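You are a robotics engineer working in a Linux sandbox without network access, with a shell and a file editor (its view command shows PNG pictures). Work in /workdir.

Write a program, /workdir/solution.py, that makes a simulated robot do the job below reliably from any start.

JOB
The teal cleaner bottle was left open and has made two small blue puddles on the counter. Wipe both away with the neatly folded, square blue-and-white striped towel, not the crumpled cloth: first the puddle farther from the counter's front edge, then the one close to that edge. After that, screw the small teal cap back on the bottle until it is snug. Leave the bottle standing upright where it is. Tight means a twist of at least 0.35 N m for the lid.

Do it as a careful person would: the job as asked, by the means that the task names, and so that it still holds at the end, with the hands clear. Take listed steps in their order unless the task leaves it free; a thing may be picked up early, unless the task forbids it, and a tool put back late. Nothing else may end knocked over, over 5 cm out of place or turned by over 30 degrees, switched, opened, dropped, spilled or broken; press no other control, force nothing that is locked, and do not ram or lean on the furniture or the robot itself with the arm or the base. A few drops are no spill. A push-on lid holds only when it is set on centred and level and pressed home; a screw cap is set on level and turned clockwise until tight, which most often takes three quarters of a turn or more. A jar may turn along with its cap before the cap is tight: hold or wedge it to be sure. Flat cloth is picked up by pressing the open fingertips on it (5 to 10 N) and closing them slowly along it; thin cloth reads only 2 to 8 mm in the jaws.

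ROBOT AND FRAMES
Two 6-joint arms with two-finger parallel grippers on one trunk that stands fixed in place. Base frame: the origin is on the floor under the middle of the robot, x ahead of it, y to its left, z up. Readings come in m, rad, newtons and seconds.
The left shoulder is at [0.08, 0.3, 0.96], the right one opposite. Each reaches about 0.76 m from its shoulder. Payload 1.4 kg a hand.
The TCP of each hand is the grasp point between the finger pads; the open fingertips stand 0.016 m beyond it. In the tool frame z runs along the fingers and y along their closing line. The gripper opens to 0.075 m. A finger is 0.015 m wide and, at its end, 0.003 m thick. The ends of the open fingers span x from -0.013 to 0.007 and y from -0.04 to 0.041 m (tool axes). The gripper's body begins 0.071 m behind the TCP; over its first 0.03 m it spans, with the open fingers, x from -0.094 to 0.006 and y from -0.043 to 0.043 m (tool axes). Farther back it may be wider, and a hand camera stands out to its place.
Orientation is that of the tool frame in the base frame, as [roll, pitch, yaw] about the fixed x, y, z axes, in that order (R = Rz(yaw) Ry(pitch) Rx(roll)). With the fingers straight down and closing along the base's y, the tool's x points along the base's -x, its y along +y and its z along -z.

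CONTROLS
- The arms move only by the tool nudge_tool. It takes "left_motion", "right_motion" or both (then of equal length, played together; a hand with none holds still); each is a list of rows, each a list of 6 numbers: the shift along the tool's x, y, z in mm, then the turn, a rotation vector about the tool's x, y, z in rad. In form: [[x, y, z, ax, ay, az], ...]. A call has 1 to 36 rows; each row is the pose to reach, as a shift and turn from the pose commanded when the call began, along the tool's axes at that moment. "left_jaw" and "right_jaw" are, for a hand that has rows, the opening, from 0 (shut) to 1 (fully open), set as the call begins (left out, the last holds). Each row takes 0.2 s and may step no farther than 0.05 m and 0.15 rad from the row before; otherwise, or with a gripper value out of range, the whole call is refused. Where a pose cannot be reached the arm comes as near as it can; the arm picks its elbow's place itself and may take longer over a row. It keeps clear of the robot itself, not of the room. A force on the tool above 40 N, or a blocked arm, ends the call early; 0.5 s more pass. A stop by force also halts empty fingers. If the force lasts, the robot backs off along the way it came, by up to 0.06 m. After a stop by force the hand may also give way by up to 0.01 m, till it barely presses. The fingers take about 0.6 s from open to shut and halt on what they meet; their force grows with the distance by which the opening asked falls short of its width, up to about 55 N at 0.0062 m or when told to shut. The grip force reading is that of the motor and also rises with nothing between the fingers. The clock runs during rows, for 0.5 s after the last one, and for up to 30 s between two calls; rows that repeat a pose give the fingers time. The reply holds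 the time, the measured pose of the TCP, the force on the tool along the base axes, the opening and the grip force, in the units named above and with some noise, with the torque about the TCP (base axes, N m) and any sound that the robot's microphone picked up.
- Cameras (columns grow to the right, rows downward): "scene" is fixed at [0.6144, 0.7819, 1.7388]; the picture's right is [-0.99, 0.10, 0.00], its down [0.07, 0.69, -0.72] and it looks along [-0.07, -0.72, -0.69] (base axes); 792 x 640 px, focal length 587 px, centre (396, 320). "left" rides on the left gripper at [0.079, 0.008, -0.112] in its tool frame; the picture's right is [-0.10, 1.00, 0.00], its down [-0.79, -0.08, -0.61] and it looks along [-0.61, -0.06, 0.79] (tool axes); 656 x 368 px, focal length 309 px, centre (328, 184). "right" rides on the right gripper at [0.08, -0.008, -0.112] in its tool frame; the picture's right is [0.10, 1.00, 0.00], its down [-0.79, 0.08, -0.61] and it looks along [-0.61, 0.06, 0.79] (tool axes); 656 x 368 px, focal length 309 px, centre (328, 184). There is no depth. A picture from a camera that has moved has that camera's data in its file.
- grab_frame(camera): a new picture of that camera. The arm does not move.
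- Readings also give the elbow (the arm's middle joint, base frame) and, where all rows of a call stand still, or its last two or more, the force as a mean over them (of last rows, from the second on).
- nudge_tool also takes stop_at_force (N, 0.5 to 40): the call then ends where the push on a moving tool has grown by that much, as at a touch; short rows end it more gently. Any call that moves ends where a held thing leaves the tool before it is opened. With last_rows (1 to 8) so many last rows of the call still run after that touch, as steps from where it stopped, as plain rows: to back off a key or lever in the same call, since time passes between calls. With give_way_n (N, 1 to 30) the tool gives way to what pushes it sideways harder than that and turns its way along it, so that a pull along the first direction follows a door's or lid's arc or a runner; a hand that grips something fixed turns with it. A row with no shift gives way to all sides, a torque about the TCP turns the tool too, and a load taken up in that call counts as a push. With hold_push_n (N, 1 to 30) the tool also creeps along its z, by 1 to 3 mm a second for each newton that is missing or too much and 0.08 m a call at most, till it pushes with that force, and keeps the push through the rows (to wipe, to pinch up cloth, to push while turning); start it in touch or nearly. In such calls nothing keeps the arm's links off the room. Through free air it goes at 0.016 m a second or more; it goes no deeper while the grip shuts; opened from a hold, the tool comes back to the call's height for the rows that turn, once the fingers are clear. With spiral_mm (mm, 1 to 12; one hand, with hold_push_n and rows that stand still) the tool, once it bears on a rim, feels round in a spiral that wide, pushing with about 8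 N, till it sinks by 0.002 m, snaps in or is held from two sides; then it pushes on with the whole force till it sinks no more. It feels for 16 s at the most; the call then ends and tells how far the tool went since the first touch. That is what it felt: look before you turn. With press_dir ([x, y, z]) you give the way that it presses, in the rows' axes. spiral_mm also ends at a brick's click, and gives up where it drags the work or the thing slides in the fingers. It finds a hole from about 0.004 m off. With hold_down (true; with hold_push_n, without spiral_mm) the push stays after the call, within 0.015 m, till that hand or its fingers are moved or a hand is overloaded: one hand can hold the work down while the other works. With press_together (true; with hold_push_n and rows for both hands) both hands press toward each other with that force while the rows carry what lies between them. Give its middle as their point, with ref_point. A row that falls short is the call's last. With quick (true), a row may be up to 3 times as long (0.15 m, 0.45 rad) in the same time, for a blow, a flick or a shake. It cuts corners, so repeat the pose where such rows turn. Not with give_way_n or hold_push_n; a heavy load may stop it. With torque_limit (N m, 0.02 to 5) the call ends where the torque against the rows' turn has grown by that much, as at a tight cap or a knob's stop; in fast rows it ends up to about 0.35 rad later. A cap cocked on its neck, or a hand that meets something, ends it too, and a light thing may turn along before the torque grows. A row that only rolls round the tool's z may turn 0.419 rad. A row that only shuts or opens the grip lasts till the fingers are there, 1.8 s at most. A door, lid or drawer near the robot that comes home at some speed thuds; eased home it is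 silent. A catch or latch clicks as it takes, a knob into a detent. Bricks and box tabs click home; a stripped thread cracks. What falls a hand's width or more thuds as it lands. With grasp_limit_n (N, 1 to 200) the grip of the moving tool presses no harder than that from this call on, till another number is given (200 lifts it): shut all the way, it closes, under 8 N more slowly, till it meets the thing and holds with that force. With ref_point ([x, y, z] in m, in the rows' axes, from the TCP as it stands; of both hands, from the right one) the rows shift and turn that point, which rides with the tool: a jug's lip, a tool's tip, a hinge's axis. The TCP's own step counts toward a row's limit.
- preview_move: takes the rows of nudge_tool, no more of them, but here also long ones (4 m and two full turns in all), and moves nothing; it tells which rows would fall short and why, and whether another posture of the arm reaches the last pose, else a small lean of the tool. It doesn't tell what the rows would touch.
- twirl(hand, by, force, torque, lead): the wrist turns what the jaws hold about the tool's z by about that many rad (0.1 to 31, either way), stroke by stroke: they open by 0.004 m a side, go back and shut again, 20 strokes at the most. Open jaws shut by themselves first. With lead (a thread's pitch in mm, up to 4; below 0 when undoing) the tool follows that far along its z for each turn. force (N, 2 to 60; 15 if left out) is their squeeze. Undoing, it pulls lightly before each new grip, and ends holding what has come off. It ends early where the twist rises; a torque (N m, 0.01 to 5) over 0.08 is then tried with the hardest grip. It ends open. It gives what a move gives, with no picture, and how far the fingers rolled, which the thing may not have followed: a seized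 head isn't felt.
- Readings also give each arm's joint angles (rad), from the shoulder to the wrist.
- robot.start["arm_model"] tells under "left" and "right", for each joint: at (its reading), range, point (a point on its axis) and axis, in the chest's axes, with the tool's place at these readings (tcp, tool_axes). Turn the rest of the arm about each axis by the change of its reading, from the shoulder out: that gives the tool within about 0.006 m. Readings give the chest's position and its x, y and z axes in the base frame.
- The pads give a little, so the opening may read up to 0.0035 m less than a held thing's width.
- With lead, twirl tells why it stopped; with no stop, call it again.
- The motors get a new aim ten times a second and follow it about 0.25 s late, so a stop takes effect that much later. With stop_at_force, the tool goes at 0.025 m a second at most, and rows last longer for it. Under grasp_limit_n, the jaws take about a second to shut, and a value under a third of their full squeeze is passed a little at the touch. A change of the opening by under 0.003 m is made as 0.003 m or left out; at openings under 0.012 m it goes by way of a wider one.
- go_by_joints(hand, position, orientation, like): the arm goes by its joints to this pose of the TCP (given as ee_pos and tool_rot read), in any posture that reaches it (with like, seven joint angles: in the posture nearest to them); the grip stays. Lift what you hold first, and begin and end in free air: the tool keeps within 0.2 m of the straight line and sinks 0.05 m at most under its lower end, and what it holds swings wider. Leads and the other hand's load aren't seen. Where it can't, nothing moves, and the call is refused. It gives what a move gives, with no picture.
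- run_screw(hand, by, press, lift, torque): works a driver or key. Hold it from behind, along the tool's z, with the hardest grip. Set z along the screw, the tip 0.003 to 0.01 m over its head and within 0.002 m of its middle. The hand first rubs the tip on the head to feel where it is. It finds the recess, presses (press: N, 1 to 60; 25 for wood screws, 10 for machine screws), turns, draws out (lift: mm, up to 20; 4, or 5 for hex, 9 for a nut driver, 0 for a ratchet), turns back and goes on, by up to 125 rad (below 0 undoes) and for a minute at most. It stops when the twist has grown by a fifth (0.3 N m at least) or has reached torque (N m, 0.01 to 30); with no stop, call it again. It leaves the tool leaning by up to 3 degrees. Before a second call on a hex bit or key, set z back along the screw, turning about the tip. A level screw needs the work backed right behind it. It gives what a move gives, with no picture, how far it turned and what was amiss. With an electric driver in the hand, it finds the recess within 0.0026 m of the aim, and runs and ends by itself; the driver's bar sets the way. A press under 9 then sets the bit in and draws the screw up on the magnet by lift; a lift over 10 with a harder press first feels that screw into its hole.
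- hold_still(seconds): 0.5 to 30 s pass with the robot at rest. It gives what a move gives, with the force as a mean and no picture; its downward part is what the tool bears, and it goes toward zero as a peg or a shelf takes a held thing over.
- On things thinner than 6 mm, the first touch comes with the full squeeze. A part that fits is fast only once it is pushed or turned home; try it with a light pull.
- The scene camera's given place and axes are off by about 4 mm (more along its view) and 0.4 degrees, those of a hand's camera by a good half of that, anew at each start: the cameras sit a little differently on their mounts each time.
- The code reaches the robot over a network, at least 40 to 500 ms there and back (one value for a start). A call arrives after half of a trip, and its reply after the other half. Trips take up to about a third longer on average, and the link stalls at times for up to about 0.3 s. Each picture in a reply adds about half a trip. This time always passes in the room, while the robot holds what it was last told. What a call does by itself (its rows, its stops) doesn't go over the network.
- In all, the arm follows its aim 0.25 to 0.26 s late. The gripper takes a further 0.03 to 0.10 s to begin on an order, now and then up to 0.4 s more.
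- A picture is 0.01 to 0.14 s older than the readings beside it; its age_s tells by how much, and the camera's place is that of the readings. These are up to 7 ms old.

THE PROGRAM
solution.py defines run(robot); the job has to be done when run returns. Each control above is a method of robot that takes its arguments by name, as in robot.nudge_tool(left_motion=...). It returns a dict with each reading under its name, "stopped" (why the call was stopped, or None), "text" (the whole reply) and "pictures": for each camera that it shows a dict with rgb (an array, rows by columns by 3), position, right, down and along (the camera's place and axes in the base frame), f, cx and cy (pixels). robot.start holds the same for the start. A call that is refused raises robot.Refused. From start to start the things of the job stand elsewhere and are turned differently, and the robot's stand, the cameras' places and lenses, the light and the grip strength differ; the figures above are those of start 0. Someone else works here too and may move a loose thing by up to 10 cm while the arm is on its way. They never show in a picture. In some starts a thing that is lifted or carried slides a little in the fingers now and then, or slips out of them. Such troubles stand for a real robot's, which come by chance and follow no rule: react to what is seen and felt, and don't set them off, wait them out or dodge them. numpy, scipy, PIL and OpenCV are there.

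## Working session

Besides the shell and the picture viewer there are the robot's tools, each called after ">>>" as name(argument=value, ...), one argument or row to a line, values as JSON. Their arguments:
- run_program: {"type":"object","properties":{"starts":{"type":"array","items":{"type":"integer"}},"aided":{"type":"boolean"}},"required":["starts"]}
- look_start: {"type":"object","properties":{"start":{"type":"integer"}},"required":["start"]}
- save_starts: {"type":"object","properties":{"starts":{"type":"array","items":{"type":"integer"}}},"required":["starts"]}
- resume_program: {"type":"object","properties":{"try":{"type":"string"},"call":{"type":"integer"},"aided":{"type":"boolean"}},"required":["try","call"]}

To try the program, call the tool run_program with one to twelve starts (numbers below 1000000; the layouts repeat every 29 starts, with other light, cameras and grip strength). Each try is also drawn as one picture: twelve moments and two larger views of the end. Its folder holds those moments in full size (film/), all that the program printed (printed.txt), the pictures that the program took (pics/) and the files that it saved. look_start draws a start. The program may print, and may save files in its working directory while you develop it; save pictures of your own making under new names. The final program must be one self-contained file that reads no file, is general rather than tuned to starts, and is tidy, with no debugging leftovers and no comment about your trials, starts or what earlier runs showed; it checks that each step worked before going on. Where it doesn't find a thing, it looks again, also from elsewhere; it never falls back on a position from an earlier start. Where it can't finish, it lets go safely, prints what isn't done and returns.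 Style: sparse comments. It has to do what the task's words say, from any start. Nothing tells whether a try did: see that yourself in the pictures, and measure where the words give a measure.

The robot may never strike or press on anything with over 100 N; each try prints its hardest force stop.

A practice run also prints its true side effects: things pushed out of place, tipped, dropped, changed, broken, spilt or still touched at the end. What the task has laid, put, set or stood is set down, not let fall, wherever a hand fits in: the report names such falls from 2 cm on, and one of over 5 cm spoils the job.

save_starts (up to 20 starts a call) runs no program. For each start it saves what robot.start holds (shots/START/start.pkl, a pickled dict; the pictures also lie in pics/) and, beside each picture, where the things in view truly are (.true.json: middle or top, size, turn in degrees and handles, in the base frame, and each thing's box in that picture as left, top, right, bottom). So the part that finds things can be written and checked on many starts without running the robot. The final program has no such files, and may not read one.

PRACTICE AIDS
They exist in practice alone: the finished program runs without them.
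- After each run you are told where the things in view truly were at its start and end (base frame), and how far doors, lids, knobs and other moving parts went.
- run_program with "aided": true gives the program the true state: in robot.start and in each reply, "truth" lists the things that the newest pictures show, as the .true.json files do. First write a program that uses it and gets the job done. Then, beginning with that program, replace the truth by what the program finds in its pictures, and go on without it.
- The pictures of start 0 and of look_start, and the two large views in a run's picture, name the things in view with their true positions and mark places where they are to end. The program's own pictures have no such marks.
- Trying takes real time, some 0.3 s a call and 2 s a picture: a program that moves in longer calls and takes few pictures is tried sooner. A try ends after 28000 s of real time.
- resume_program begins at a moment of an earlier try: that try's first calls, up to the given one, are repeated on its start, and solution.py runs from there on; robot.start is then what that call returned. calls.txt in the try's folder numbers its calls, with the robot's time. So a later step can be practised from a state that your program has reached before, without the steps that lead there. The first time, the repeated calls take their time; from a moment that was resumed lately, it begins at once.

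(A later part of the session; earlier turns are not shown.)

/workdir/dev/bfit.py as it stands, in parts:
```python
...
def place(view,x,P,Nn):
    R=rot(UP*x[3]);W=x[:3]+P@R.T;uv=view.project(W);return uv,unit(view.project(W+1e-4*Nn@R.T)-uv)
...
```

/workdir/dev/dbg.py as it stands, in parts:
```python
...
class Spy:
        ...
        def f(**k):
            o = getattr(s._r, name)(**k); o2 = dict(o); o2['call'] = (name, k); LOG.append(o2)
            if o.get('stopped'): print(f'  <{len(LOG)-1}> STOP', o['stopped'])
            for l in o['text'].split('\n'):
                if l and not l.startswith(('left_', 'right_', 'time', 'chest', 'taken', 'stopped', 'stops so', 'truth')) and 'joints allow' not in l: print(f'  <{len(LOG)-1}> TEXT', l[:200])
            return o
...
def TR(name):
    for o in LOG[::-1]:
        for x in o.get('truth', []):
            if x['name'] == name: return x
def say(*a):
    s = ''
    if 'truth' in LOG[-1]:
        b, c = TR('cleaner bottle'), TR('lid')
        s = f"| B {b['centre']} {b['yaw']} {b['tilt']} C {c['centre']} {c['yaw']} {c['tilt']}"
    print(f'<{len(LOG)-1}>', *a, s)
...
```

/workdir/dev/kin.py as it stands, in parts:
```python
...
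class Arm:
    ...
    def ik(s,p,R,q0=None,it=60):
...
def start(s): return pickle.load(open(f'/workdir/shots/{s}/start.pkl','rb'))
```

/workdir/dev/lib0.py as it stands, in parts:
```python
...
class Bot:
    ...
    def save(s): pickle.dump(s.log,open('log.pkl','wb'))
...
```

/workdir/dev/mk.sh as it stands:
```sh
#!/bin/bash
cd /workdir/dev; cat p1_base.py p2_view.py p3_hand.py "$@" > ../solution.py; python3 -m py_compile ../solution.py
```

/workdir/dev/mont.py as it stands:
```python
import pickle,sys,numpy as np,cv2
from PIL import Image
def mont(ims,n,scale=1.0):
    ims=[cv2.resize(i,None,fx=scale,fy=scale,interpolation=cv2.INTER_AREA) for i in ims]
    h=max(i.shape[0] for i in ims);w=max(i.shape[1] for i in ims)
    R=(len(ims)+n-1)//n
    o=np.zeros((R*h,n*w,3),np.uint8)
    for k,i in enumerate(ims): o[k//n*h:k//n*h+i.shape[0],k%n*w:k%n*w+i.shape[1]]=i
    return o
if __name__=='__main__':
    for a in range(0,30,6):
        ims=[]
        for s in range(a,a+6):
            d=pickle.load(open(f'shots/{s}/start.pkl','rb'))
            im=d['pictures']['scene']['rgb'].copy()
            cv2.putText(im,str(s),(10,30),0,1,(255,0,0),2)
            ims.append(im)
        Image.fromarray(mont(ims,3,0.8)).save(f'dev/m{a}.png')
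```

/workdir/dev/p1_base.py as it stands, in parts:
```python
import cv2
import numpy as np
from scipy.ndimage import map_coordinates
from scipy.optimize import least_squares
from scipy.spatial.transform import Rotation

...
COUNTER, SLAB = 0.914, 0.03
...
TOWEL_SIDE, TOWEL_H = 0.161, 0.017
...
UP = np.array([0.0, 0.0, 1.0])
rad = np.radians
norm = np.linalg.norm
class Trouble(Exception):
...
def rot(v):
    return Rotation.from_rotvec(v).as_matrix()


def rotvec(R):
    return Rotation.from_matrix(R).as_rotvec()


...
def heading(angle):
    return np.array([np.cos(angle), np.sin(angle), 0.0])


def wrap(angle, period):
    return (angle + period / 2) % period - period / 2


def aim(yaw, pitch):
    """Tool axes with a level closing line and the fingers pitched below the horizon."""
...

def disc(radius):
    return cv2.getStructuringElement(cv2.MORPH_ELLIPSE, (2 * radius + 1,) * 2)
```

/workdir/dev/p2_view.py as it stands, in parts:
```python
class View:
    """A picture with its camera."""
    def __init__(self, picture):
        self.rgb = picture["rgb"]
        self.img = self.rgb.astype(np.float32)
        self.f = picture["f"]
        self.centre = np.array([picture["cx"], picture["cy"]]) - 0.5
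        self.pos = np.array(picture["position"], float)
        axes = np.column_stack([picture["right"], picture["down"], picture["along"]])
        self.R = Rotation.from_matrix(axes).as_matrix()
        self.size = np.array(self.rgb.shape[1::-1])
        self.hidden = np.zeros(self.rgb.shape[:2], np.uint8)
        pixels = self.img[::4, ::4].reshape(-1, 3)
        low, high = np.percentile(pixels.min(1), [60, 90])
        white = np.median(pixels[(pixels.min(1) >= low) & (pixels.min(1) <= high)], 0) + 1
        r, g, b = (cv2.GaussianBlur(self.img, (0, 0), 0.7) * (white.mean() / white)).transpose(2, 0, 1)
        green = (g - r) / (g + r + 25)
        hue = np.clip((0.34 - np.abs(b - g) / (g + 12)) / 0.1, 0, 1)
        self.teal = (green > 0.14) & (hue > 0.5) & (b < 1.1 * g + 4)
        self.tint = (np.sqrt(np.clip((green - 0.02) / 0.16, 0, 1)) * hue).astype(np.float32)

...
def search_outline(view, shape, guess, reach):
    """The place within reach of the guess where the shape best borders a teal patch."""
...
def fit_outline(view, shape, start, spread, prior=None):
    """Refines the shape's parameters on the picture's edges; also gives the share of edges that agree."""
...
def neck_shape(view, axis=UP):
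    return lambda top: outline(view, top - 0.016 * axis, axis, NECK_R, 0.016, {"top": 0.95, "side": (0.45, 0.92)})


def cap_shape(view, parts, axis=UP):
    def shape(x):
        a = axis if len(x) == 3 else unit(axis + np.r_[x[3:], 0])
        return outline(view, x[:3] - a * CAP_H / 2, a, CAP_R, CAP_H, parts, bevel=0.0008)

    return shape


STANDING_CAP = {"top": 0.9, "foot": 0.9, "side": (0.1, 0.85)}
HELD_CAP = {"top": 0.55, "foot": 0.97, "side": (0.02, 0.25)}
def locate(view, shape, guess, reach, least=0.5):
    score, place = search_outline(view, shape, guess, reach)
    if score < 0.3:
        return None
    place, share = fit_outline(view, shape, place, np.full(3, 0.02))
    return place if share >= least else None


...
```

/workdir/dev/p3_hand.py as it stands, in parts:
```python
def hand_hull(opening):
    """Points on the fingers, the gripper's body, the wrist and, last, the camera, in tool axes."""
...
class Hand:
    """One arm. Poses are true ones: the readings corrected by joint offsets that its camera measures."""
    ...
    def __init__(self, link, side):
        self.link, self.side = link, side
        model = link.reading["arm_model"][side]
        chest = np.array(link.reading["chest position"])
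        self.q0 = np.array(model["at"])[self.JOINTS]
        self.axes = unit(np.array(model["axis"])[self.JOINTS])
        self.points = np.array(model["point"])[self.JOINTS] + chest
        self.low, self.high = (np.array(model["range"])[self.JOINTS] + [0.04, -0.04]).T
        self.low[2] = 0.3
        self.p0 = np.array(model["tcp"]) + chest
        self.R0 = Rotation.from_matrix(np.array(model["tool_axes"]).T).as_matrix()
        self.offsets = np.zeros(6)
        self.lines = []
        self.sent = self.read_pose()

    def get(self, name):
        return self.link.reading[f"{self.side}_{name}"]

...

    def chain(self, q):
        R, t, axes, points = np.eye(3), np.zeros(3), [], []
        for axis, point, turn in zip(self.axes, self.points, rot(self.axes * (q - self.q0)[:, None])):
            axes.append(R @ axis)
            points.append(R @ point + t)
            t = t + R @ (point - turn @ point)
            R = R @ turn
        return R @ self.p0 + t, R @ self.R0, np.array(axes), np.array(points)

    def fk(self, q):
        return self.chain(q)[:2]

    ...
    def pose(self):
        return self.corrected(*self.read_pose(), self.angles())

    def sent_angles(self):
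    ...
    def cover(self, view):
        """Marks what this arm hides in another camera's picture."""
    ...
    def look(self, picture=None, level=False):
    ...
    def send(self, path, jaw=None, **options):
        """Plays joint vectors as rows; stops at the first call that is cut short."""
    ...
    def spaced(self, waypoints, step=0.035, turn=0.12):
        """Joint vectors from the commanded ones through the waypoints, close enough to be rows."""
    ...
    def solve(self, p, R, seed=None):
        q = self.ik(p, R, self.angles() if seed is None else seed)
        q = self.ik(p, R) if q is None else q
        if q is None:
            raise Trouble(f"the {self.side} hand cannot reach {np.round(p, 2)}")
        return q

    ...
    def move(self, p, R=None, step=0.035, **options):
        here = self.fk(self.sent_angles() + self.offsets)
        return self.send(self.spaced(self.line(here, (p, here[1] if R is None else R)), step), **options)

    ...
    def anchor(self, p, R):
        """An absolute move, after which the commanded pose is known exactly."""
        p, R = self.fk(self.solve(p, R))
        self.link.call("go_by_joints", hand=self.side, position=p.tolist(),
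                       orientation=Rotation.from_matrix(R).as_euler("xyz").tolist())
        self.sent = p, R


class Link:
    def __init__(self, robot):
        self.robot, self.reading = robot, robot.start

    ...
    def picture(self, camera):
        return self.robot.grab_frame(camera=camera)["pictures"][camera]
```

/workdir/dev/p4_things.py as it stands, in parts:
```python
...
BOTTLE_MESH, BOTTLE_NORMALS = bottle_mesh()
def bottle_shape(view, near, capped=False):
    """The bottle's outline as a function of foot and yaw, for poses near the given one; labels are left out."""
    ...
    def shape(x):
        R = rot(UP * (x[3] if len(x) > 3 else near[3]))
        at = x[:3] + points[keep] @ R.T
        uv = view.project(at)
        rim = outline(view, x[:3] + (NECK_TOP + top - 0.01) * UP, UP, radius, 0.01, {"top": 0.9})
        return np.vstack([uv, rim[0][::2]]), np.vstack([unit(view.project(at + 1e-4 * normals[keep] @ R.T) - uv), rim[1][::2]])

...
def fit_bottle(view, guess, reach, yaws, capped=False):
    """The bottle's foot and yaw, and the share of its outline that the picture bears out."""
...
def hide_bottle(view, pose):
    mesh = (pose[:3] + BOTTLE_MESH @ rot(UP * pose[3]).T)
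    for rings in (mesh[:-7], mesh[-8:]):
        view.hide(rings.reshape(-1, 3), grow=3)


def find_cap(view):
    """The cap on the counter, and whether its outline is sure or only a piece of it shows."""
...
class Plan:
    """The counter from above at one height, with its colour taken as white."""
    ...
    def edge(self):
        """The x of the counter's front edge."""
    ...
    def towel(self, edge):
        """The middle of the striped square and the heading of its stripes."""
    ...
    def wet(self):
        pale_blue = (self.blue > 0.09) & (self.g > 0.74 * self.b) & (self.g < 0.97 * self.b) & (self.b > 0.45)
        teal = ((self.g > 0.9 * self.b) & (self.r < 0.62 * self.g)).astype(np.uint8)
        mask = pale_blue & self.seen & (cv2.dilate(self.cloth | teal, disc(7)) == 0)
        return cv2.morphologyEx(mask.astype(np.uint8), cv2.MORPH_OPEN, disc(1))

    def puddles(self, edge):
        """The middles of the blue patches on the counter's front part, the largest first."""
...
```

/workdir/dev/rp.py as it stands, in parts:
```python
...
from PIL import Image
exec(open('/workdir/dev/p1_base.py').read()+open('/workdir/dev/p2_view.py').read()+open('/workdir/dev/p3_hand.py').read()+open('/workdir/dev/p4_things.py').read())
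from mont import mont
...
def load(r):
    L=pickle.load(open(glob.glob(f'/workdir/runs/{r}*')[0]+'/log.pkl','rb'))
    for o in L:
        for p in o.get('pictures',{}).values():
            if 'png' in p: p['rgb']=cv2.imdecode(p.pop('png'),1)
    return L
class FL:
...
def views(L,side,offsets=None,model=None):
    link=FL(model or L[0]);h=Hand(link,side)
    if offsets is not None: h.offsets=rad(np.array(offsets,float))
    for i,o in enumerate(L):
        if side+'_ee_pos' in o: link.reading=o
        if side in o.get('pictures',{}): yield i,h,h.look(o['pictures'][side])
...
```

View /workdir/runs/005_start30/film.png

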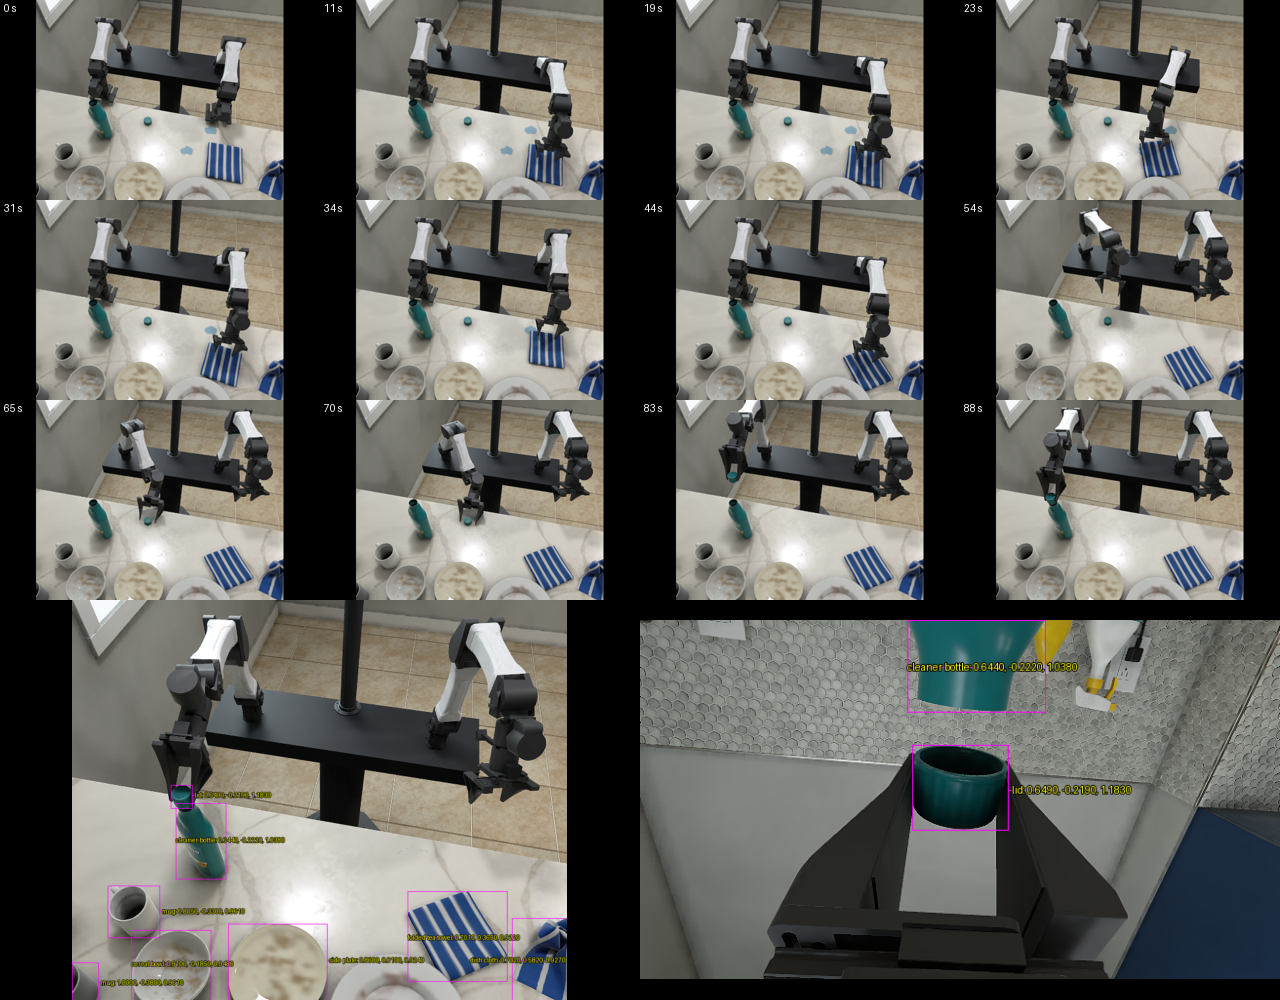

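```bash
cd /workdir/dev; cat > t7.py <<'E'
from rp import *
from kin import start
def TRL(L,i,name):
    for o in L[i::-1]:
        for x in o.get('truth',[]):
            if x['name']==name: return x
L=load('008');ims=[]
for i,h,v in views(L,'right',[-0.41,0.12,0.12,4.73,0,3.0]):
    if i==0 or i>62: continue
    p,R=h.pose();c=np.array(TRL(L,i,'lid')['centre']);b=np.r_[TRL(L,i,'cleaner bottle')['centre'][:2],1.1475]
    if h.get('grip_width')>0.05:
        x=locate(v,cap_shape(v,STANDING_CAP),c,0.03);print(i,'cap',None if x is None else (x-c)*1e3, find_cap(v));continue
    n=locate(v,neck_shape(v),b,0.03)
    v.hidden[:]=0;sh=cap_shape(v,HELD_CAP);s,x=search_outline(v,sh,p,0.015);y,q=fit_outline(v,sh,np.r_[x,0,0],np.r_[[0.02]*3,0.1,0.1])
    print(i,'held',(R.T@(y[:3]-p)*1e3).round(1),np.degrees(y[3:]).round(1),round(s,2),round(q,2),'true rel',((c-b)*1e3).round(1),'est rel',None if n is None else ((y[:3]-n)*1e3).round(1))
L=load('010');S=start(5);L[0].setdefault('arm_model',S['arm_model'])
h=None
link=FL(L[0]);h=Hand(link,'left')
for i,o in enumerate(L):
    if 'left_ee_pos' in o: link.reading=o
    if 'left' in o.get('pictures',{}) and i<30:
        v=h.look(o['pictures']['left'],True);tb=TRL(L,i,'cleaner bottle');g=np.r_[tb['centre'][:2],COUNTER];t=time.time()
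        x,s=fit_bottle(v,g,0.03,[rad(tb['yaw'])],True)
        print(i,np.degrees(h.offsets).round(1),(h.pose()[0]-g).round(3),None if x is None else (((x[:3]-g)@rot(UP*rad(tb['yaw']))*1e3).round(1),round(np.degrees(x[3])-tb['yaw'],1)),round(s,2),round(time.time()-t,1))
        if x is not None:
            im=v.rgb.copy();im[v.hidden>0]//=2
            for p in bottle_shape(v,x,True)(x)[0]: cv2.circle(im,tuple(np.round(p).astype(int).tolist()),1,(255,0,0),-1)
            ims.append(im)
Image.fromarray(mont(ims[:6],2,0.9)).save('v.png')
E
python3 t7.py
```

```text
4 cap [-7.6516  3.3865 -2.0675] (array([ 0.5391, -0.0769,  0.926 ]), True)
6 cap [-7.9656  0.729  -0.16  ] (array([ 0.5417, -0.0793,  0.926 ]), True)
8 cap [-12.5128   3.9748   3.6595] (None, False)
14 held [-0.1  0.  -8.2] [-2.1  1.3] 0.93 0.87 true rel [ -18.   113.  -151.5] est rel None
19 held [ 0.5  0.3 -9.7] [-1.7 -2.6] 0.84 0.89 true rel [ 8.  -9.  30.5] est rel [ 8.  -9.3 30.1]
22 held [ 0.7  0.6 -8.9] [-3.2  1.5] 0.96 0.86 true rel [ 6.   1.  33.5] est rel [ 5.   1.1 32.7]
25 held [ 0.9  0.1 -9.3] [-2.7 -0.8] 0.95 0.89 true rel [ 5.  -3.  28.5] est rel [ 4.5 -3.2 27.7]
33 held [ 0.4  0.2 -8.8] [-4.2 -0.7] 0.85 0.9 true rel [ 6.  -1.  26.5] est rel [ 5.7 -0.8 26.1]
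41 held [ 0.5  0.1 -9.1] [-5.3 -0.9] 0.81 0.84 true rel [ 6.   4.  27.5] est rel [ 5.   2.7 26.3]
43 held [ 0.7  0.2 -9.1] [-5.8 -1.3] 0.79 0.81 true rel [ 6.   3.  27.5] est rel [ 5.4  2.8 26.4]
45 held [ 0.4  0.3 -9.5] [-6.9 -1.5] 0.77 0.8 true rel [ 6.   4.  27.5] est rel [ 5.4  3.  26.7]
47 held [ 0.6 -0.1 -9.3] [-7.6 -1.5] 0.73 0.77 true rel [ 6.   3.  27.5] est rel [ 5.4  3.1 26.9]
49 held [ 0.6  0.4 -9.2] [-7.7 -1.3] 0.7 0.74 true rel [ 7.   4.  27.5] est rel [ 6.   3.5 26.9]
51 held [ 0.5  0.2 -9.3] [-8.4 -1.5] 0.71 0.73 true rel [ 7.   4.  27.5] est rel [ 6.1  3.5 27. ]
53 held [ 0.4  0.5 -9.2] [-9.  -1.2] 0.68 0.69 true rel [ 7.   4.  28.5] est rel [ 6.3  3.7 27.3]
55 held [ 0.6  0.4 -9.2] [-9.7 -1.6] 0.69 0.7 true rel [ 7.   4.  28.5] est rel [ 6.5  3.6 27.3]
57 held [ 0.4  0.3 -8.9] [-9.9 -1.8] 0.7 0.71 true rel [ 8.   4.  28.5] est rel [ 7.7  3.5 27.6]
59 held [ 0.4  0.1 -8.9] [-9.9 -2. ] 0.71 0.69 true rel [ 9.   4.  28.5] est rel [ 8.6  3.4 27.6]
62 held [ 0.6  0.7 -8.6] [-1.7  1.9] 0.93 0.89 true rel [ 3.   0.  26.5] est rel [ 1.9 -0.2 25.6]
3 [-0.   0.   0.   0.9 -0.3  1.6] [-0.17   0.498 -0.028] None 0.0 0.0
7 [-0.1  0.   0.   1.1 -0.3  1.3] [-0.164  0.177  0.169] (array([11.3, -2.7, -1.3]), np.float64(6.3)) 0.48 0.1
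9 [-0.1  0.   0.   1.3 -0.4  1.2] [-0.122  0.132  0.141] (array([-2.8, -3.4, -2.4]), np.float64(0.7)) 0.56 0.1
12 [-0.2  0.   0.   1.5 -0.4  1.1] [-0.069  0.074  0.095] (array([-1.6, -3.8,  4.6]), np.float64(-0.8)) 0.47 0.1
15 [-0.2  0.   0.   1.7 -0.4  1. ] [-0.053  0.048  0.086] (array([-3.4, -4.3,  0.3]), np.float64(-3.5)) 0.39 0.1
17 [-0.3  0.   0.   1.8 -0.3  0.9] [-0.005  0.     0.092] None 0.0 0.1
19 [-0.3  0.   0.   1.9 -0.2  0.8] [-0.004  0.001  0.094] None 0.0 0.1
```

View /workdir/dev/v.png

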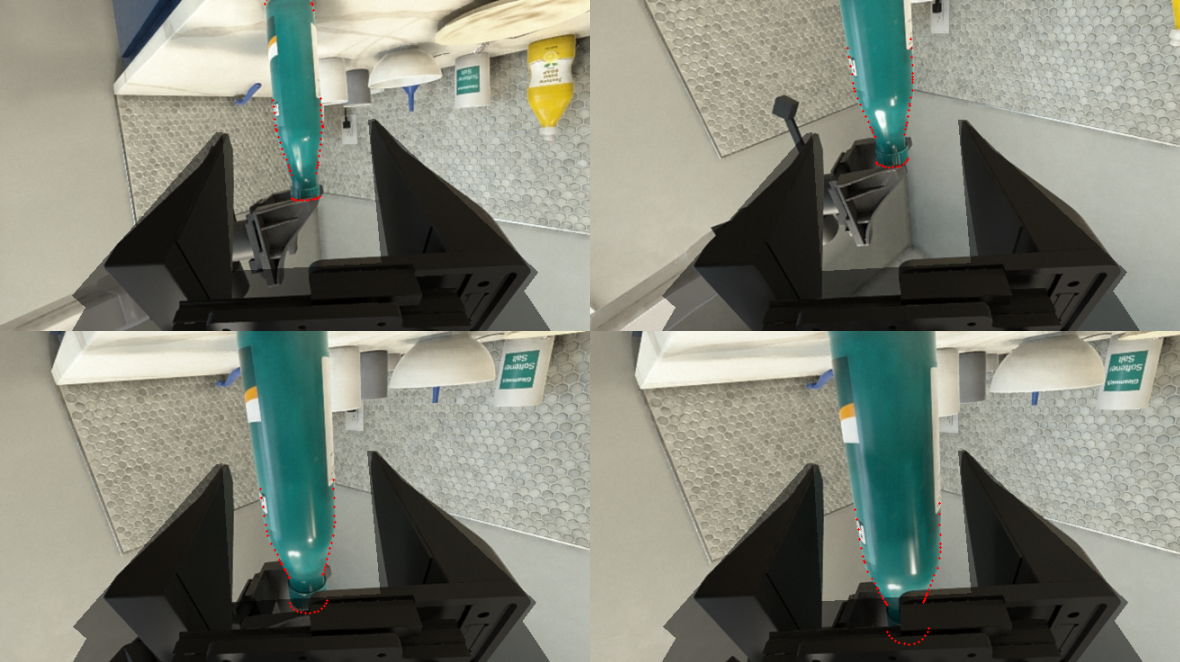

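```bash
cd /workdir/dev; cut -c1-230 ../runs/011*/printed.txt | head -40; cat > t8.py <<'E'
from rp import *
from kin import start
S=start(0);l=Hand(FL(S),'left');r=Hand(FL(S),'right');print(l.points,np.degrees(l.low),np.degrees(l.high))
for e in(0.307,0.457):
    for y in(0.3,0.15,0.0):
        print(e,y,[None if (q:=l.ik(np.array([e-b,y,1.10]),aim(0,rad(62)))) is None else q.round(2) for b in(0.07,0.03)])
for c in([0.40,-0.13],[0.55,-0.03],[0.6,-0.03],[0.55,-0.18]):
    for dx,dz,p in((0,0,12),(0,0.06,12),(0.03,0.08,35),(0.1,0.12,45)):
        print(c,dx,dz,p,[a for a in range(-50,51,10) if r.ik(np.r_[c,0.929+dz]-dx*heading(rad(a)),aim(rad(a),rad(p))) is not None])
E
python3 t8.py
```

```text
<3> lift 0.7 [-0.6  0.6  0.4] 9.850793402046367 [1.3, 0.4, 0.5] [-0.07, -0.03, -0.03] 0.0378 | B [0.565, -0.191, 1.038] -4.0 0 C [0.565, -0.192, 1.156] -172.0 0
<5> lift 1.4 [-0.5  0.3  0.9] 9.787459160642204 [-0.5, -0.4, -2.3] [-0.03, -0.1, -0.02] 0.0378 | B [0.565, -0.191, 1.038] -4.0 0 C [0.565, -0.192, 1.156] -172.0 0
<7> lift 2.0999999999999996 [-0.7  0.3  1.3] 9.837315751131642 [-1.5, -0.1, -3.0] [-0.09, -0.12, -0.05] 0.0378 | B [0.565, -0.191, 1.038] -4.0 0 C [0.565, -0.192, 1.156] -172.0 0
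<9> lift 2.8 [-0.7  0.4  1.7] 9.722281512122583 [-0.4, -0.4, -3.3] [-0.03, -0.06, -0.02] 0.0378 | B [0.564, -0.191, 1.038] -4.0 0 C [0.565, -0.192, 1.156] -172.0 0
<11> lift 3.5 [-0.4 -0.4  2. ] 9.608379933461752 [-1.2, 0.5, -4.5] [0.02, -0.04, 0.02] 0.0378 | B [0.564, -0.191, 1.038] -4.0 0 C [0.565, -0.192, 1.156] -172.0 0
<13> lift 4.199999999999999 [-0.2 -0.7  2.3] 9.591157837175782 [-3.9, -0.8, -5.7] [0.04, -0.07, -0.02] 0.0378 | B [0.564, -0.191, 1.038] -4.0 1 C [0.565, -0.192, 1.156] -172.0 1
<15> lift 4.8999999999999995 [0.5 0.3 4.8] 9.138159734915293 [-0.9, -0.8, -5.6] [0.02, -0.05, 0.03] 0.0378 | B [0.566, -0.191, 1.04] -4.0 0 C [0.566, -0.192, 1.158] -172.0 0
<17> lift 5.6 [0.8 0.1 6.1] 8.931470471301969 [-1.3, -0.7, -5.5] [-0.04, 0.02, 0.01] 0.0378 | B [0.567, -0.19, 1.041] -4.0 1 C [0.566, -0.191, 1.159] -172.0 1
<19> lift 6.3 [2.1 0.5 9.7] 8.198902557289395 [2.1, 0.8, -3.3] [-0.02, 0.06, 0.02] 0.0378 | B [0.57, -0.188, 1.045] -4.0 2 C [0.568, -0.191, 1.162] -172.0 2
<21> carry [ 2.9 14.5 17.4] -15.853346096935978 8.543837715503765 [1.7, 0.4, -4.3] | B [0.569, -0.176, 1.052] 2.0 1 C [0.568, -0.178, 1.17] -166.0 1
  <22> STOP stopped in row 4 (right hand): the arm was blocked; the commanded pose is now the measured one
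<23> carry [ 0.6 57.4  2. ] 6.326950691194832 11.269934340825237 [-0.9, -0.2, -1.2] | B [0.561, -0.139, 1.039] 25.0 2 C [0.565, -0.138, 1.157] -144.0 2
<25> carry [ -2.9 100.7  48.8] 30.508737982439733 2.868183649498324 [-6.1, -0.9, -7.5] | B [0.573, -0.091, 1.085] 49.0 6 C [0.562, -0.096, 1.202] -120.0 6
<27> carry [ -1.8 119.8  45.9] 40.54402320411916 3.6344406217802123 [-5.4, -2.0, -6.1] | B [0.575, -0.074, 1.082] 59.0 5 C [0.564, -0.078, 1.2] -110.0 5
<29> down 5.6 [-1.2  0.5 44.3] 3.338665447814245 [0.0, 1.4, -1.2] | B [0.576, -0.073, 1.081] 59.0 6 C [0.565, -0.077, 1.198] -109.0 6
<31> down 3.9499999999999997 [ 0.   0.2 27.2] 5.654061684482434 [-0.7, -0.1, -2.3] | B [0.572, -0.075, 1.063] 59.0 3 C [0.566, -0.077, 1.181] -110.0 3
<33> down 2.3 [-0.2  0.4  9.7] 8.43230841716635 [-1.7, -1.4, -4.2] | B [0.567, -0.078, 1.046] 59.0 0 C [0.566, -0.078, 1.164] -110.0 0
<35> down 0.6500000000000004 [ 0.1 -0.   1.3] 9.763051608950889 [-1.3, -0.2, -2.4] | B [0.564, -0.079, 1.039] 59.0 1 C [0.566, -0.078, 1.157] -110.0 1
<37> down -1.0 [-0.4 -0.1  0.6] 9.894422448498311 [-2.0, -0.9, -1.3] | B [0.564, -0.079, 1.039] 59.0 1 C [0.566, -0.078, 1.156] -110.0 1
  <42> STOP stopped in row 3 (right hand): the arm was blocked; the commanded pose is now the measured one
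<44> carry [  4.3 109.4  41.6] 35.77636981317174 3.851484574678002 [6.0, 1.9, 0.3] | B [0.581, -0.089, 1.077] 54.0 5 C [0.571, -0.09, 1.195] -116.0 5
  <45> STOP stopped in row 4 (right hand): the arm was blocked; the commanded pose is now the measured one
<46> carry [ 1.8 64.6  4.7] 15.662249683827277 10.292699996463172 [0.1, 0.2, -0.9] | B [0.563, -0.135, 1.042] 33.0 2 C [0.567, -0.133, 1.159] -136.0 2
<48> carry [ 2.4 20.5 46.2] -6.241974649298468 2.0821911818486627 [-1.2, -2.1, -6.3] | B [0.58, -0.171, 1.082] 10.0 6 C [0.567, -0.175, 1.199] -159.0 6
<50> carry [-1.6 -1.2 52.6] -15.56787680040128 2.182226394517017 [-2.6, -3.5, -3.0] | B [0.577, -0.191, 1.089] 1.0 7 C [0.563, -0.196, 1.206] -169.0 7
<52> down 5.6 [ 0.  -0.7 49.8] 2.004103616223586 [0.9, 0.1, -1.5] | B [0.579, -0.19, 1.087] 0.0 7 C [0.565, -0.195, 1.204] -169.0 7
<54> down 3.9499999999999997 [ 2.   0.1 36.4] 3.996725165127943 [-1.1, -0.3, -3.6] | B [0.576, -0.19, 1.073] 0.0 5 C [0.567, -0.194, 1.19] -169.0 5
<56> down 2.3 [ 0.9 -0.2 24. ] 6.151835305750058 [-1.5, -1.5, -3.5] | B [0.57, -0.192, 1.06] 1.0 2 C [0.566, -0.194, 1.178] -169.0 2
<58> down 0.6500000000000004 [ 1.3  0.2 11.5] 7.894481053177495 [0.3, 0.0, -2.5] | B [0.567, -0.193, 1.048] 1.0 0 C [0.566, -0.194, 1.166] -169.0 0
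<60> down -1.0 [1.  0.5 1.5] 9.195113351551068 [0.6, -0.8, -1.1] | B [0.563, -0.194, 1.039] 1.0 1 C [0.566, -0.194, 1.157] -169.0 1
<63> open | B [0.561, -0.194, 1.038] 1.0 0 C [0.561, -0.194, 1.156] -169.0 0
<66> end | B [0.561, -0.194, 1.038] 1.0 0 C [0.561, -0.194, 1.156] -169.0 0
[[0.0601 0.2999 0.9192]
 [0.0801 0.2998 0.9601]
 [0.1987 0.2992 1.1959]
 [0.4411 0.2981 1.1259]
 [0.4805 0.298  1.0518]
 [0.441  0.2984 1.0166]] [-145.7083  -85.7082   17.1887  -85.7082    4.292  -115.7083] [170.7082 115.7083 172.7084  85.7082 175.7084 115.7083]
0.307 0.3 [array([-0.  , -0.5 ,  1.72,  1.43,  1.57, -0.  ]), array([-0.  , -0.37,  1.65,  1.37,  1.57, -0.  ])]
0.307 0.15 [array([ 0.83, -0.24,  1.55,  1.48,  1.92,  0.77]), array([ 0.7 , -0.15,  1.49,  1.42,  1.88,  0.64])]
0.307 0.0 [None, None]
0.457 0.3 [array([-0.  ,  0.02,  1.34,  1.29,  1.57, -0.  ]), array([-0.  ,  0.18,  1.17,  1.31,  1.57, -0.  ])]
0.457 0.15 [array([0.48, 0.18, 1.15, 1.36, 1.79, 0.43]), array([0.43, 0.35, 0.94, 1.4 , 1.77, 0.38])]
0.457 0.0 [None, None]
[0.4, -0.13] 0 0 12 [-40, -30, -20, -10, 0, 10, 20, 30, 40, 50]
[0.4, -0.13] 0 0.06 12 [-40, -30, -20, -10, 0, 10, 20, 30, 40, 50]
[0.4, -0.13] 0.03 0.08 35 [-40, -30, -20, -10, 0, 10, 20, 30, 40, 50]
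[0.4, -0.13] 0.1 0.12 45 [-30, -20, -10, 0, 10, 20, 30, 40, 50]
[0.55, -0.03] 0 0 12 [-40, -30, -20, -10, 0, 10, 20, 30, 40, 50]
[0.55, -0.03] 0 0.06 12 [-40, -30, -20, -10, 0, 10, 20, 30, 40, 50]
[0.55, -0.03] 0.03 0.08 35 [-20, -10, 0, 10, 20, 30, 40, 50]
[0.55, -0.03] 0.1 0.12 45 [-20, -10, 0, 10, 20, 30, 40, 50]
[0.6, -0.03] 0 0 12 [-40, -30, -20, -10, 0, 10, 20, 30, 40, 50]
[0.6, -0.03] 0 0.06 12 [-30, -20, -10, 0, 10, 20, 30, 40, 50]
[0.6, -0.03] 0.03 0.08 35 [-20, -10, 0, 10, 20, 30, 40, 50]
[0.6, -0.03] 0.1 0.12 45 [-10, 0, 10, 20, 30, 40, 50]
[0.55, -0.18] 0 0 12 [-50, -40, -30, -20, -10, 0, 10, 20, 30, 40, 50]
[0.55, -0.18] 0 0.06 12 [-50, -40, -30, -20, -10, 0, 10, 20, 30, 40, 50]
[0.55, -0.18] 0.03 0.08 35 [-50, -40, -30, -20, -10, 0, 10, 20, 30, 40, 50]
[0.55, -0.18] 0.1 0.12 45 [-40, -30, -20, -10, 0, 10, 20, 30, 40, 50]
```

```bash
cd /workdir/dev; cat > p5_job.py <<'E'
class Room:
    """Both arms, what is known of the counter, and safe ways and views over it."""

    def __init__(self, robot):
        self.link = Link(robot)
        self.left, self.right = Hand(self.link, "left"), Hand(self.link, "right")
        self.edge = None
        self.bottle = None

    def gaps(self, p, R, opening):
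        """How far a hand is from the counter and from the bottle."""
        hull = p + hand_hull(opening) @ R.T
        counter = np.maximum((self.edge or 0.28) - hull[:, 0], hull[:, 2] - COUNTER).min()
        if self.bottle is None:
            return np.array([counter, 1.0])
        skin = BOTTLE_MESH[::2, ::3].reshape(-1, 3) * [1, 1, 1.07]
        skin = self.bottle[:3] + skin @ rot(UP * self.bottle[3]).T
        faces = [ConvexHull(part).equations for part in (hull[:24], hull[24:])]
        return np.array([counter, min((skin @ f[:, :3].T + f[:, 3]).max(1).min() for f in faces)])

    def clear(self, hand, path):
        poses = [hand.fk(q + hand.offsets) for q in path]
        places = np.array([p for p, _ in poses])
        gaps = np.array([self.gaps(p, R, hand.get("grip_width")) for p, R in poses])
        wanted = np.minimum(*(gaps[k] - 0.003 + 0.2 * norm(places - places[k], axis=1)[:, None] for k in (0, -1)))
        return np.all(gaps >= np.minimum(wanted, 0.035))

    def travel(self, hand, p, R, step=0.035):
        def detours(q):
            at, turned = hand.fk(q + hand.offsets)
            for back, up in ((0, 0), (0, 0.05), (0.08, 0.03), (0.16, 0.05), (0, 0.15), (0.12, 0.15), (0.05, 0.3)):
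                via = hand.ik(at + up * UP - back * heading(yaw_of(turned)), turned, q)
                if via is not None:
                    yield back + up, via

        start, goal = hand.sent_angles(), hand.solve(p, R)
        ways = [(a + b, [first, second]) for a, first in detours(start) for b, second in detours(goal)]
        ways += [(a + b + 1, [first, hand.solve(*hand.rest_pose()), second])
                 for a, first in detours(start) for b, second in detours(goal)]
        for _, vias in sorted(ways, key=lambda way: way[0]):
            path = hand.spaced(vias + [goal], step)
            if self.clear(hand, [start] + path):
                if hand.send(path):
                    raise Trouble(f"the {hand.side} arm was stopped on its way")
                return
        raise Trouble(f"the {hand.side} arm has no clear way")

    def rest(self, hand, swing=0.0):
        self.travel(hand, *hand.rest_pose(swing))

    def scene(self):
        view = View(self.link.picture("scene"))
        view.arms = [self.left, self.right]
        return view

    def overlook(self, hand, target):
        """A picture from the hand, raised in front of the counter."""
        yaw, distance = hand.bearing(target)
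        room = ((self.edge or 0.28) - 0.07 - hand.shoulder[0]) / np.cos(yaw)
        radius = max(0.18, min(distance - 0.2, room, 0.4))
        self.travel(hand, np.r_[hand.shoulder, 1.10] + radius * heading(yaw), aim(yaw, rad(62)))
        return hand.look(level=True)

    def lookouts(self, hands):
        """Views of the counter from one place after another; only the given hands are moved for them."""
        yield self.scene()
        for swing in (0.9, -0.7):
            for hand in hands:
                self.rest(hand, swing * np.sign(hand.shoulder[1]))
            yield self.scene()
        for y in (0.0, 0.25):
            for hand in hands:
                yield self.overlook(hand, [0.6, y * np.sign(hand.shoulder[1])])
                self.rest(hand)

    def find(self, name, finder, hands=None):
        for view in self.lookouts(hands or (self.left, self.right)):
            found = finder(view)
            if found is not None:
                return found
        raise Trouble(f"{name} was not found")

    def plan(self, view, z=COUNTER):
        for hand in view.arms:
            hand.cover(view)
        if self.bottle is not None:
            hide_bottle(view, self.bottle)
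        return Plan(view, z)

    def survey(self):
        for hand in (self.left, self.right):
            hand.look(self.link.start["pictures"][hand.side], level=True)
        for hand in (self.left, self.right):
            p, R = hand.pose()
            hand.anchor(p + [-0.06, 0, 0.02], R)
            hand.swing(*hand.rest_pose())
        self.edge = self.find("the counter's edge", lambda view: self.plan(view).edge())
        self.bottle = self.find("the bottle", find_bottle)


class Wiping:
    """The left fingertips press on the towel and slide it over each puddle."""

    TIP = np.array([0.007, 0.0, 0.016])
    PRESS = 5.0

    def __init__(self, room):
        self.room, self.hand = room, room.left
        self.home = None
        self.towel = None

    def towel_in(self, view):
        return self.room.plan(view, COUNTER + TOWEL_H / 2).towel(self.room.edge)

    def find_puddles(self):
        """Both puddles, the one farther from the edge first."""
        seen = []

        def both(view):
            for puddle in self.room.plan(view).puddles(self.room.edge)[:2]:
                if all(norm(puddle - other) > 0.06 for other in seen):
                    seen.append(puddle)
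            return sorted(seen[:2], key=lambda puddle: -puddle[0]) if len(seen) > 1 else None

        return self.room.find("one of the puddles", both)

    def look(self):
        """Finds the towel again; gives the hand's picture."""
        if self.towel is None:
            self.towel = self.room.find("the towel", self.towel_in)
        view = self.room.overlook(self.hand, self.towel[0] - [0.02, 0.07])
        self.towel = self.towel_in(view) or self.room.find("the towel", self.towel_in)
        say('towel', self.towel, np.degrees(self.hand.offsets))
        return view

    def wet_area(self, puddle, view):
        for view in itertools.chain([view], self.room.lookouts([self.hand])):
            plan = self.room.plan(view)
            near = norm(plan.points[..., :2] - puddle, axis=-1) < 0.045
            if plan.seen[near].mean() > 0.9:
                return plan.wet()[near].sum() * plan.CELL ** 2
        raise Trouble("the place of a puddle cannot be seen")

    def poses(self, route, turn):
        """Poses of the fingertips along the route, as central and as steep as the arm reaches."""
        legs = [np.linspace(a, b, int(norm(b - a) / 0.012) + 2) for a, b in zip(route, route[1:])]
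        middles = np.c_[np.vstack(legs), np.full(sum(map(len, legs)), COUNTER + TOWEL_H)]
        yaws = self.hand.bearing(middles.mean(0))[0] + turn * np.linspace(-0.5, 0.5, len(middles))
        for back, pitch in ((0, 55), (0, 50), (0, 45), (0, 40), (0.015, 38), (0.03, 37), (0.045, 36), (0.06, 35)):
            poses = [(m - back * heading(yaw) - aim(yaw, rad(pitch)) @ self.TIP, aim(yaw, rad(pitch)))
                     for m, yaw in zip(middles, yaws)]
            farthest = max(poses, key=lambda pose: self.hand.bearing(pose[0])[1])
            hover = poses[0][0] + 0.04 * UP - 0.02 * heading(yaws[0]), poses[0][1]
            if all(self.hand.ik(p + 0.008 * UP, R) is not None for p, R in (farthest, hover)):
                say('hold', back, pitch)
                return hover, poses
        raise Trouble("the towel's way is out of reach")

    def slide(self, puddle=None):
        """Takes the towel to and fro over the puddle, if one is given, and back to its place."""
        hand, (middle, yaw) = self.hand, self.towel
        home, home_yaw = self.home or self.towel
        route = [middle]
        if puddle is not None:
            x = np.clip(home[0] - 0.008, puddle[0] - 0.02, puddle[0] + 0.02)
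            over = np.sign(puddle[1] - middle[1])
            route += [np.array([x, y]) for y in (middle[1], *(puddle[1] + over * np.array([0.035, -0.05, 0.035])), home[1])]
        hover, poses = self.poses(route + [home], np.clip(wrap(home_yaw - yaw, np.pi), -0.5, 0.5))
        self.room.travel(hand, *hover)
        now = self.towel_in(self.room.scene())
        say('at hover', now)
        if now is not None and norm(now[0] - middle) > 0.045:
            self.towel = now
            return
        self.home = home, home_yaw
        p, R = poses[0]
        hand.move(p + 0.008 * UP, R, step=0.012)
        q = hand.solve(p, R)
        hand.send(hand.spaced([hand.load(q, push) for push in np.r_[0:self.PRESS:5j, self.PRESS]]))
        sink = np.clip(hand.pose()[0][2] - p[2], -0.015, 0.015) * UP
        say('pressed', (hand.pose()[0] - p) * 1e3, np.degrees(rotvec(hand.pose()[1] @ R.T)))
        path = []
        for p, R in poses:
            q = hand.ik(p + sink, R, q, strict=False)
            path.append(hand.load(q, self.PRESS))
        hand.send(hand.spaced(path + [hand.load(q, push) for push in np.r_[self.PRESS:0:4j]]))
        hand.move(hand.pose()[0] + 0.04 * UP - 0.01 * heading(yaw_of(R)), step=0.015)
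        self.towel = self.home

    def wipe(self, puddle):
        for _ in range(5):
            self.slide(puddle)
            area = self.wet_area(puddle, self.look())
            say('wet', area * 1e4)
            if area < 4e-5:
                return
        raise Trouble("a puddle still shows")

    def put_back(self):
        for _ in range(4):
            if norm(self.towel[0] - self.home[0]) < 0.02 and abs(wrap(self.towel[1] - self.home[1], np.pi)) < rad(12):
                return
            self.slide()
            self.look()
        raise Trouble("the towel would not go back to its place")


E
python3 - <<'E'
import re
s=open('/workdir/dev/p1_base.py').read()
s=s.replace("import cv2\n","import itertools\n\nimport cv2\n").replace("from scipy.spatial.transform","from scipy.spatial import ConvexHull\nfrom scipy.spatial.transform")
s=s.replace('''y, z])




def disc''','''y, z])


def yaw_of(R):
    return np.arctan2(-R[0, 1], R[1, 1])


def disc''')+"\n\n"
open('/workdir/dev/p1_base.py','w').write(s)
s=open('/workdir/dev/p2_view.py').read()
s=s.replace("        self.hidden = np.zeros(self.rgb.shape[:2], np.uint8)\n","        self.hidden = np.zeros(self.rgb.shape[:2], np.uint8)\n        self.arms = []\n")
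open('/workdir/dev/p2_view.py','w').write(s)
s=open('/workdir/dev/p3_hand.py').read()
s=s.replace("        self.p0 = np.array(model","        self.shoulder = self.points[0, :2]\n        self.p0 = np.array(model")
s=s.replace('''    def chain(self, q):''','''    def bearing(self, p):
        x, y = np.asarray(p)[:2] - self.shoulder
        return np.arctan2(y, x), np.hypot(x, y)

    def rest_pose(self, swing=0.0):
        return np.r_[self.shoulder, 1.02] + 0.18 * heading(swing), aim(swing, rad(80))

    def chain(self, q):''')
s=s.replace("self.robot, self.reading = robot, robot.start","self.robot = robot\n        self.start = self.reading = robot.start")
open('/workdir/dev/p3_hand.py','w').write(s)
s=open('/workdir/dev/dbg.py').read()
s=s.replace('''        s = f"| B''','''        w = TR('folded tea towel')
        s = f"| W {w['centre'][:2]} {w['yaw']} | B''')
open('/workdir/dev/dbg.py','w').write(s)
E
cat > e8.py <<'E'
def run(robot):
    room=Room(robot);room.survey();say('edge',room.edge,room.bottle)
    w=Wiping(room);P=w.find_puddles();say('puddles',P);w.look()
    for p in P: w.wipe(p)
    w.put_back();room.rest(room.left);room.scene();say('end')
E
./mk.sh p4_things.py p5_job.py e8.py dbg.py
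```

```text
(no output)
```

>>> run_program(
  starts=[20,3],
  aided=true,
)

```text
start 20: the program crashed; ended at 164 s after 61 calls; force stops 0; side effects: none; picture: runs/012_start20/film.png
truly, at the start (base frame, m): folded tea towel middle [0.68, 0.2, 0.922], turned -90.0 degrees; cleaner bottle middle [0.587, -0.272, 1.038], turned 175.0 degrees; lid middle [0.55, -0.18, 0.926], turned -90.0 degrees; utensil drawer middle [0.688, 0.128, 0.727], slid to 0.0 (shut 0.0, open 0.42)
truly, at the end (base frame, m): folded tea towel middle [0.76, 0.217, 0.922], turned -76.0 degrees; cleaner bottle middle [0.587, -0.272, 1.038], turned 175.0 degrees; lid middle [0.55, -0.18, 0.926], turned -90.0 degrees; dish cloth middle [0.707, 0.437, 0.927], its own corners [[0.621, 0.469, 0.915], [0.631, 0.409, 0.918], [0.809, 0.368, 0.915], [0.776, 0.542, 0.915]], 52% lying open
truly, parts that move: utensil drawer slides from 0 (shut) to 420 (open) mm: 0 at the start, 0 to 0 on the way, 0 at the end
[ 1.3622  1.5535 -0.3696] [-0.5366 -0.3424  0.266 ] | W [0.745, 0.253] -95.0 | B [0.587, -0.272, 1.038] 175.0 0 C [0.55, -0.18, 0.926] -90.0 0
<42> towel (array([0.744, 0.26 ]), np.float64(-0.05235987755983018)) [ 0.0399 -0.0099 -0.0099 -0.3848 -1.569   3.5907] | W [0.742, 0.248] -90.0 | B [0.587, -0.272, 1.038] 175.0 0 C [0.55, -0.18, 0.926] -90.0 0
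<42> wet 24.679999999999996 | W [0.742, 0.248] -90.0 | B [0.587, -0.272, 1.038] 175.0 0 C [0.55, -0.18, 0.926] -90.0 0
<42> hold 0.03 37 | W [0.742, 0.248] -90.0 | B [0.587, -0.272, 1.038] 175.0 0 C [0.55, -0.18, 0.926] -90.0 0
<44> at hover (array([0.738, 0.256]), np.float64(0.05235987755982985)) | W [0.742, 0.248] -90.0 | B [0.587, -0.272, 1.038] 175.0 0 C [0.55, -0.18, 0.926] -90.0 0
<46> pressed [-0.6683  0.9587 -0.6714] [-0.3418  0.1314  0.0214] | W [0.742, 0.248] -90.0 | B [0.587, -0.272, 1.038] 175.0 0 C [0.55, -0.18, 0.926] -90.0 0
<52> towel (array([0.754, 0.21 ]), np.float64(0.15707963267948966)) [ 0.0152 -0.0077 -0.0077 -0.3027 -1.5016  3.5795] | W [0.75, 0.22] -79.0 | B [0.587, -0.272, 1.038] 175.0 0 C [0.55, -0.18, 0.926] -90.0 0
<52> wet 27.04 | W [0.75, 0.22] -79.0 | B [0.587, -0.272, 1.038] 175.0 0 C [0.55, -0.18, 0.926] -90.0 0
<52> hold 0.03 37 | W [0.75, 0.22] -79.0 | B [0.587, -0.272, 1.038] 175.0 0 C [0.55, -0.18, 0.926] -90.0 0
<54> at hover (array([0.746, 0.214]), np.float64(0.20943951023931962)) | W [0.75, 0.22] -79.0 | B [0.587, -0.272, 1.038] 175.0 0 C [0.55, -0.18, 0.926] -90.0 0
<56> pressed [ 0.811  -0.4924 -0.4612] [-0.4836 -0.0016 -0.138 ] | W [0.75, 0.22] -79.0 | B [0.587, -0.272, 1.038] 175.0 0 C [0.55, -0.18, 0.926] -90.0 0
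<61> towel (array([0.762, 0.214]), np.float64(0.15707963267948966)) [ 0.0032 -0.0064 -0.0064 -0.2496 -1.4667  3.5745] | W [0.76, 0.217] -76.0 | B [0.587, -0.272, 1.038] 175.0 0 C [0.55, -0.18, 0.926] -90.0 0
<61> wet 28.2 | W [0.76, 0.217] -76.0 | B [0.587, -0.272, 1.038] 175.0 0 C [0.55, -0.18, 0.926] -90.0 0
Traceback (most recent call last):
  File "solution.py", line 910, in run
    try: _run(Spy(robot))
         ~~~~^^^^^^^^^^^^
  File "solution.py", line 878, in run
    for p in P: w.wipe(p)
                ~~~~~~^^^
  File "solution.py", line 864, in wipe
    raise Trouble("a puddle still shows")
<run_path>.Trouble: a puddle still shows

start 3: the program crashed; ended at 0 s after 0 calls; force stops 0; side effects: folded tea towel was laid on the spill, not wiped over it; picture: runs/012_start3/film.png
truly, at the start (base frame, m): folded tea towel middle [0.53, 0.25, 0.922], turned -90.0 degrees; cleaner bottle middle [0.532, -0.206, 1.038], turned -30.0 degrees; dish cloth middle [0.552, 0.482, 0.927], its own corners [[0.472, 0.519, 0.915], [0.485, 0.46, 0.916], [0.619, 0.38, 0.915], [0.628, 0.589, 0.915]], 53% lying open; lid middle [0.4, -0.13, 0.926], turned -90.0 degrees; utensil drawer middle [0.538, 0.178, 0.727], slid to 0.0 (shut 0.0, open 0.42); towel drawer middle [0.537, -0.49, 0.725], slid to 0.0 (shut 0.0, open 0.42)
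truly, at the end (base frame, m): folded tea towel middle [0.53, 0.25, 0.922], turned -90.0 degrees; cleaner bottle middle [0.532, -0.206, 1.038], turned -30.0 degrees; dish cloth middle [0.552, 0.482, 0.927], its own corners [[0.472, 0.519, 0.915], [0.485, 0.46, 0.916], [0.619, 0.38, 0.915], [0.628, 0.589, 0.915]], 53% lying open; lid middle [0.4, -0.13, 0.926], turned -90.0 degrees; utensil drawer middle [0.538, 0.178, 0.727], slid to 0.0 (shut 0.0, open 0.42); towel drawer middle [0.537, -0.49, 0.725], slid to 0.0 (shut 0.0, open 0.42)
truly, parts that move: utensil drawer slides from 0 (shut) to 420 (open) mm: 0 at the start, 0 to 0 on the way, 0 at the end; towel drawer slides from 0 (shut) to 420 (open) mm: 0 at the start, 0 to 0 on the way, 0 at the end
Traceback (most recent call last):
  File "solution.py", line 910, in run
    try: _run(Spy(robot))
         ~~~~^^^^^^^^^^^^
  File "solution.py", line 876, in run
    room=Room(robot);room.survey();say('edge',room.edge,room.bottle)
                     ~~~~~~~~~~~^^
  File "solution.py", line 762, in survey
    hand.anchor(p + [-0.06, 0, 0.02], R)
    ~~~~~~~~~~~^^^^^^^^^^^^^^^^^^^^^^^^^
  File "solution.py", line 473, in anchor
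    p, R = self.fk(self.solve(p, R))
                   ~~~~~~~~~~^^^^^^
  File "solution.py", line 425, in solve
    raise Trouble(f"the {self.side} hand cannot reach {np.round(p, 2)}")
<run_path>.Trouble: the left hand cannot reach [0.24 0.29 1.06]
```

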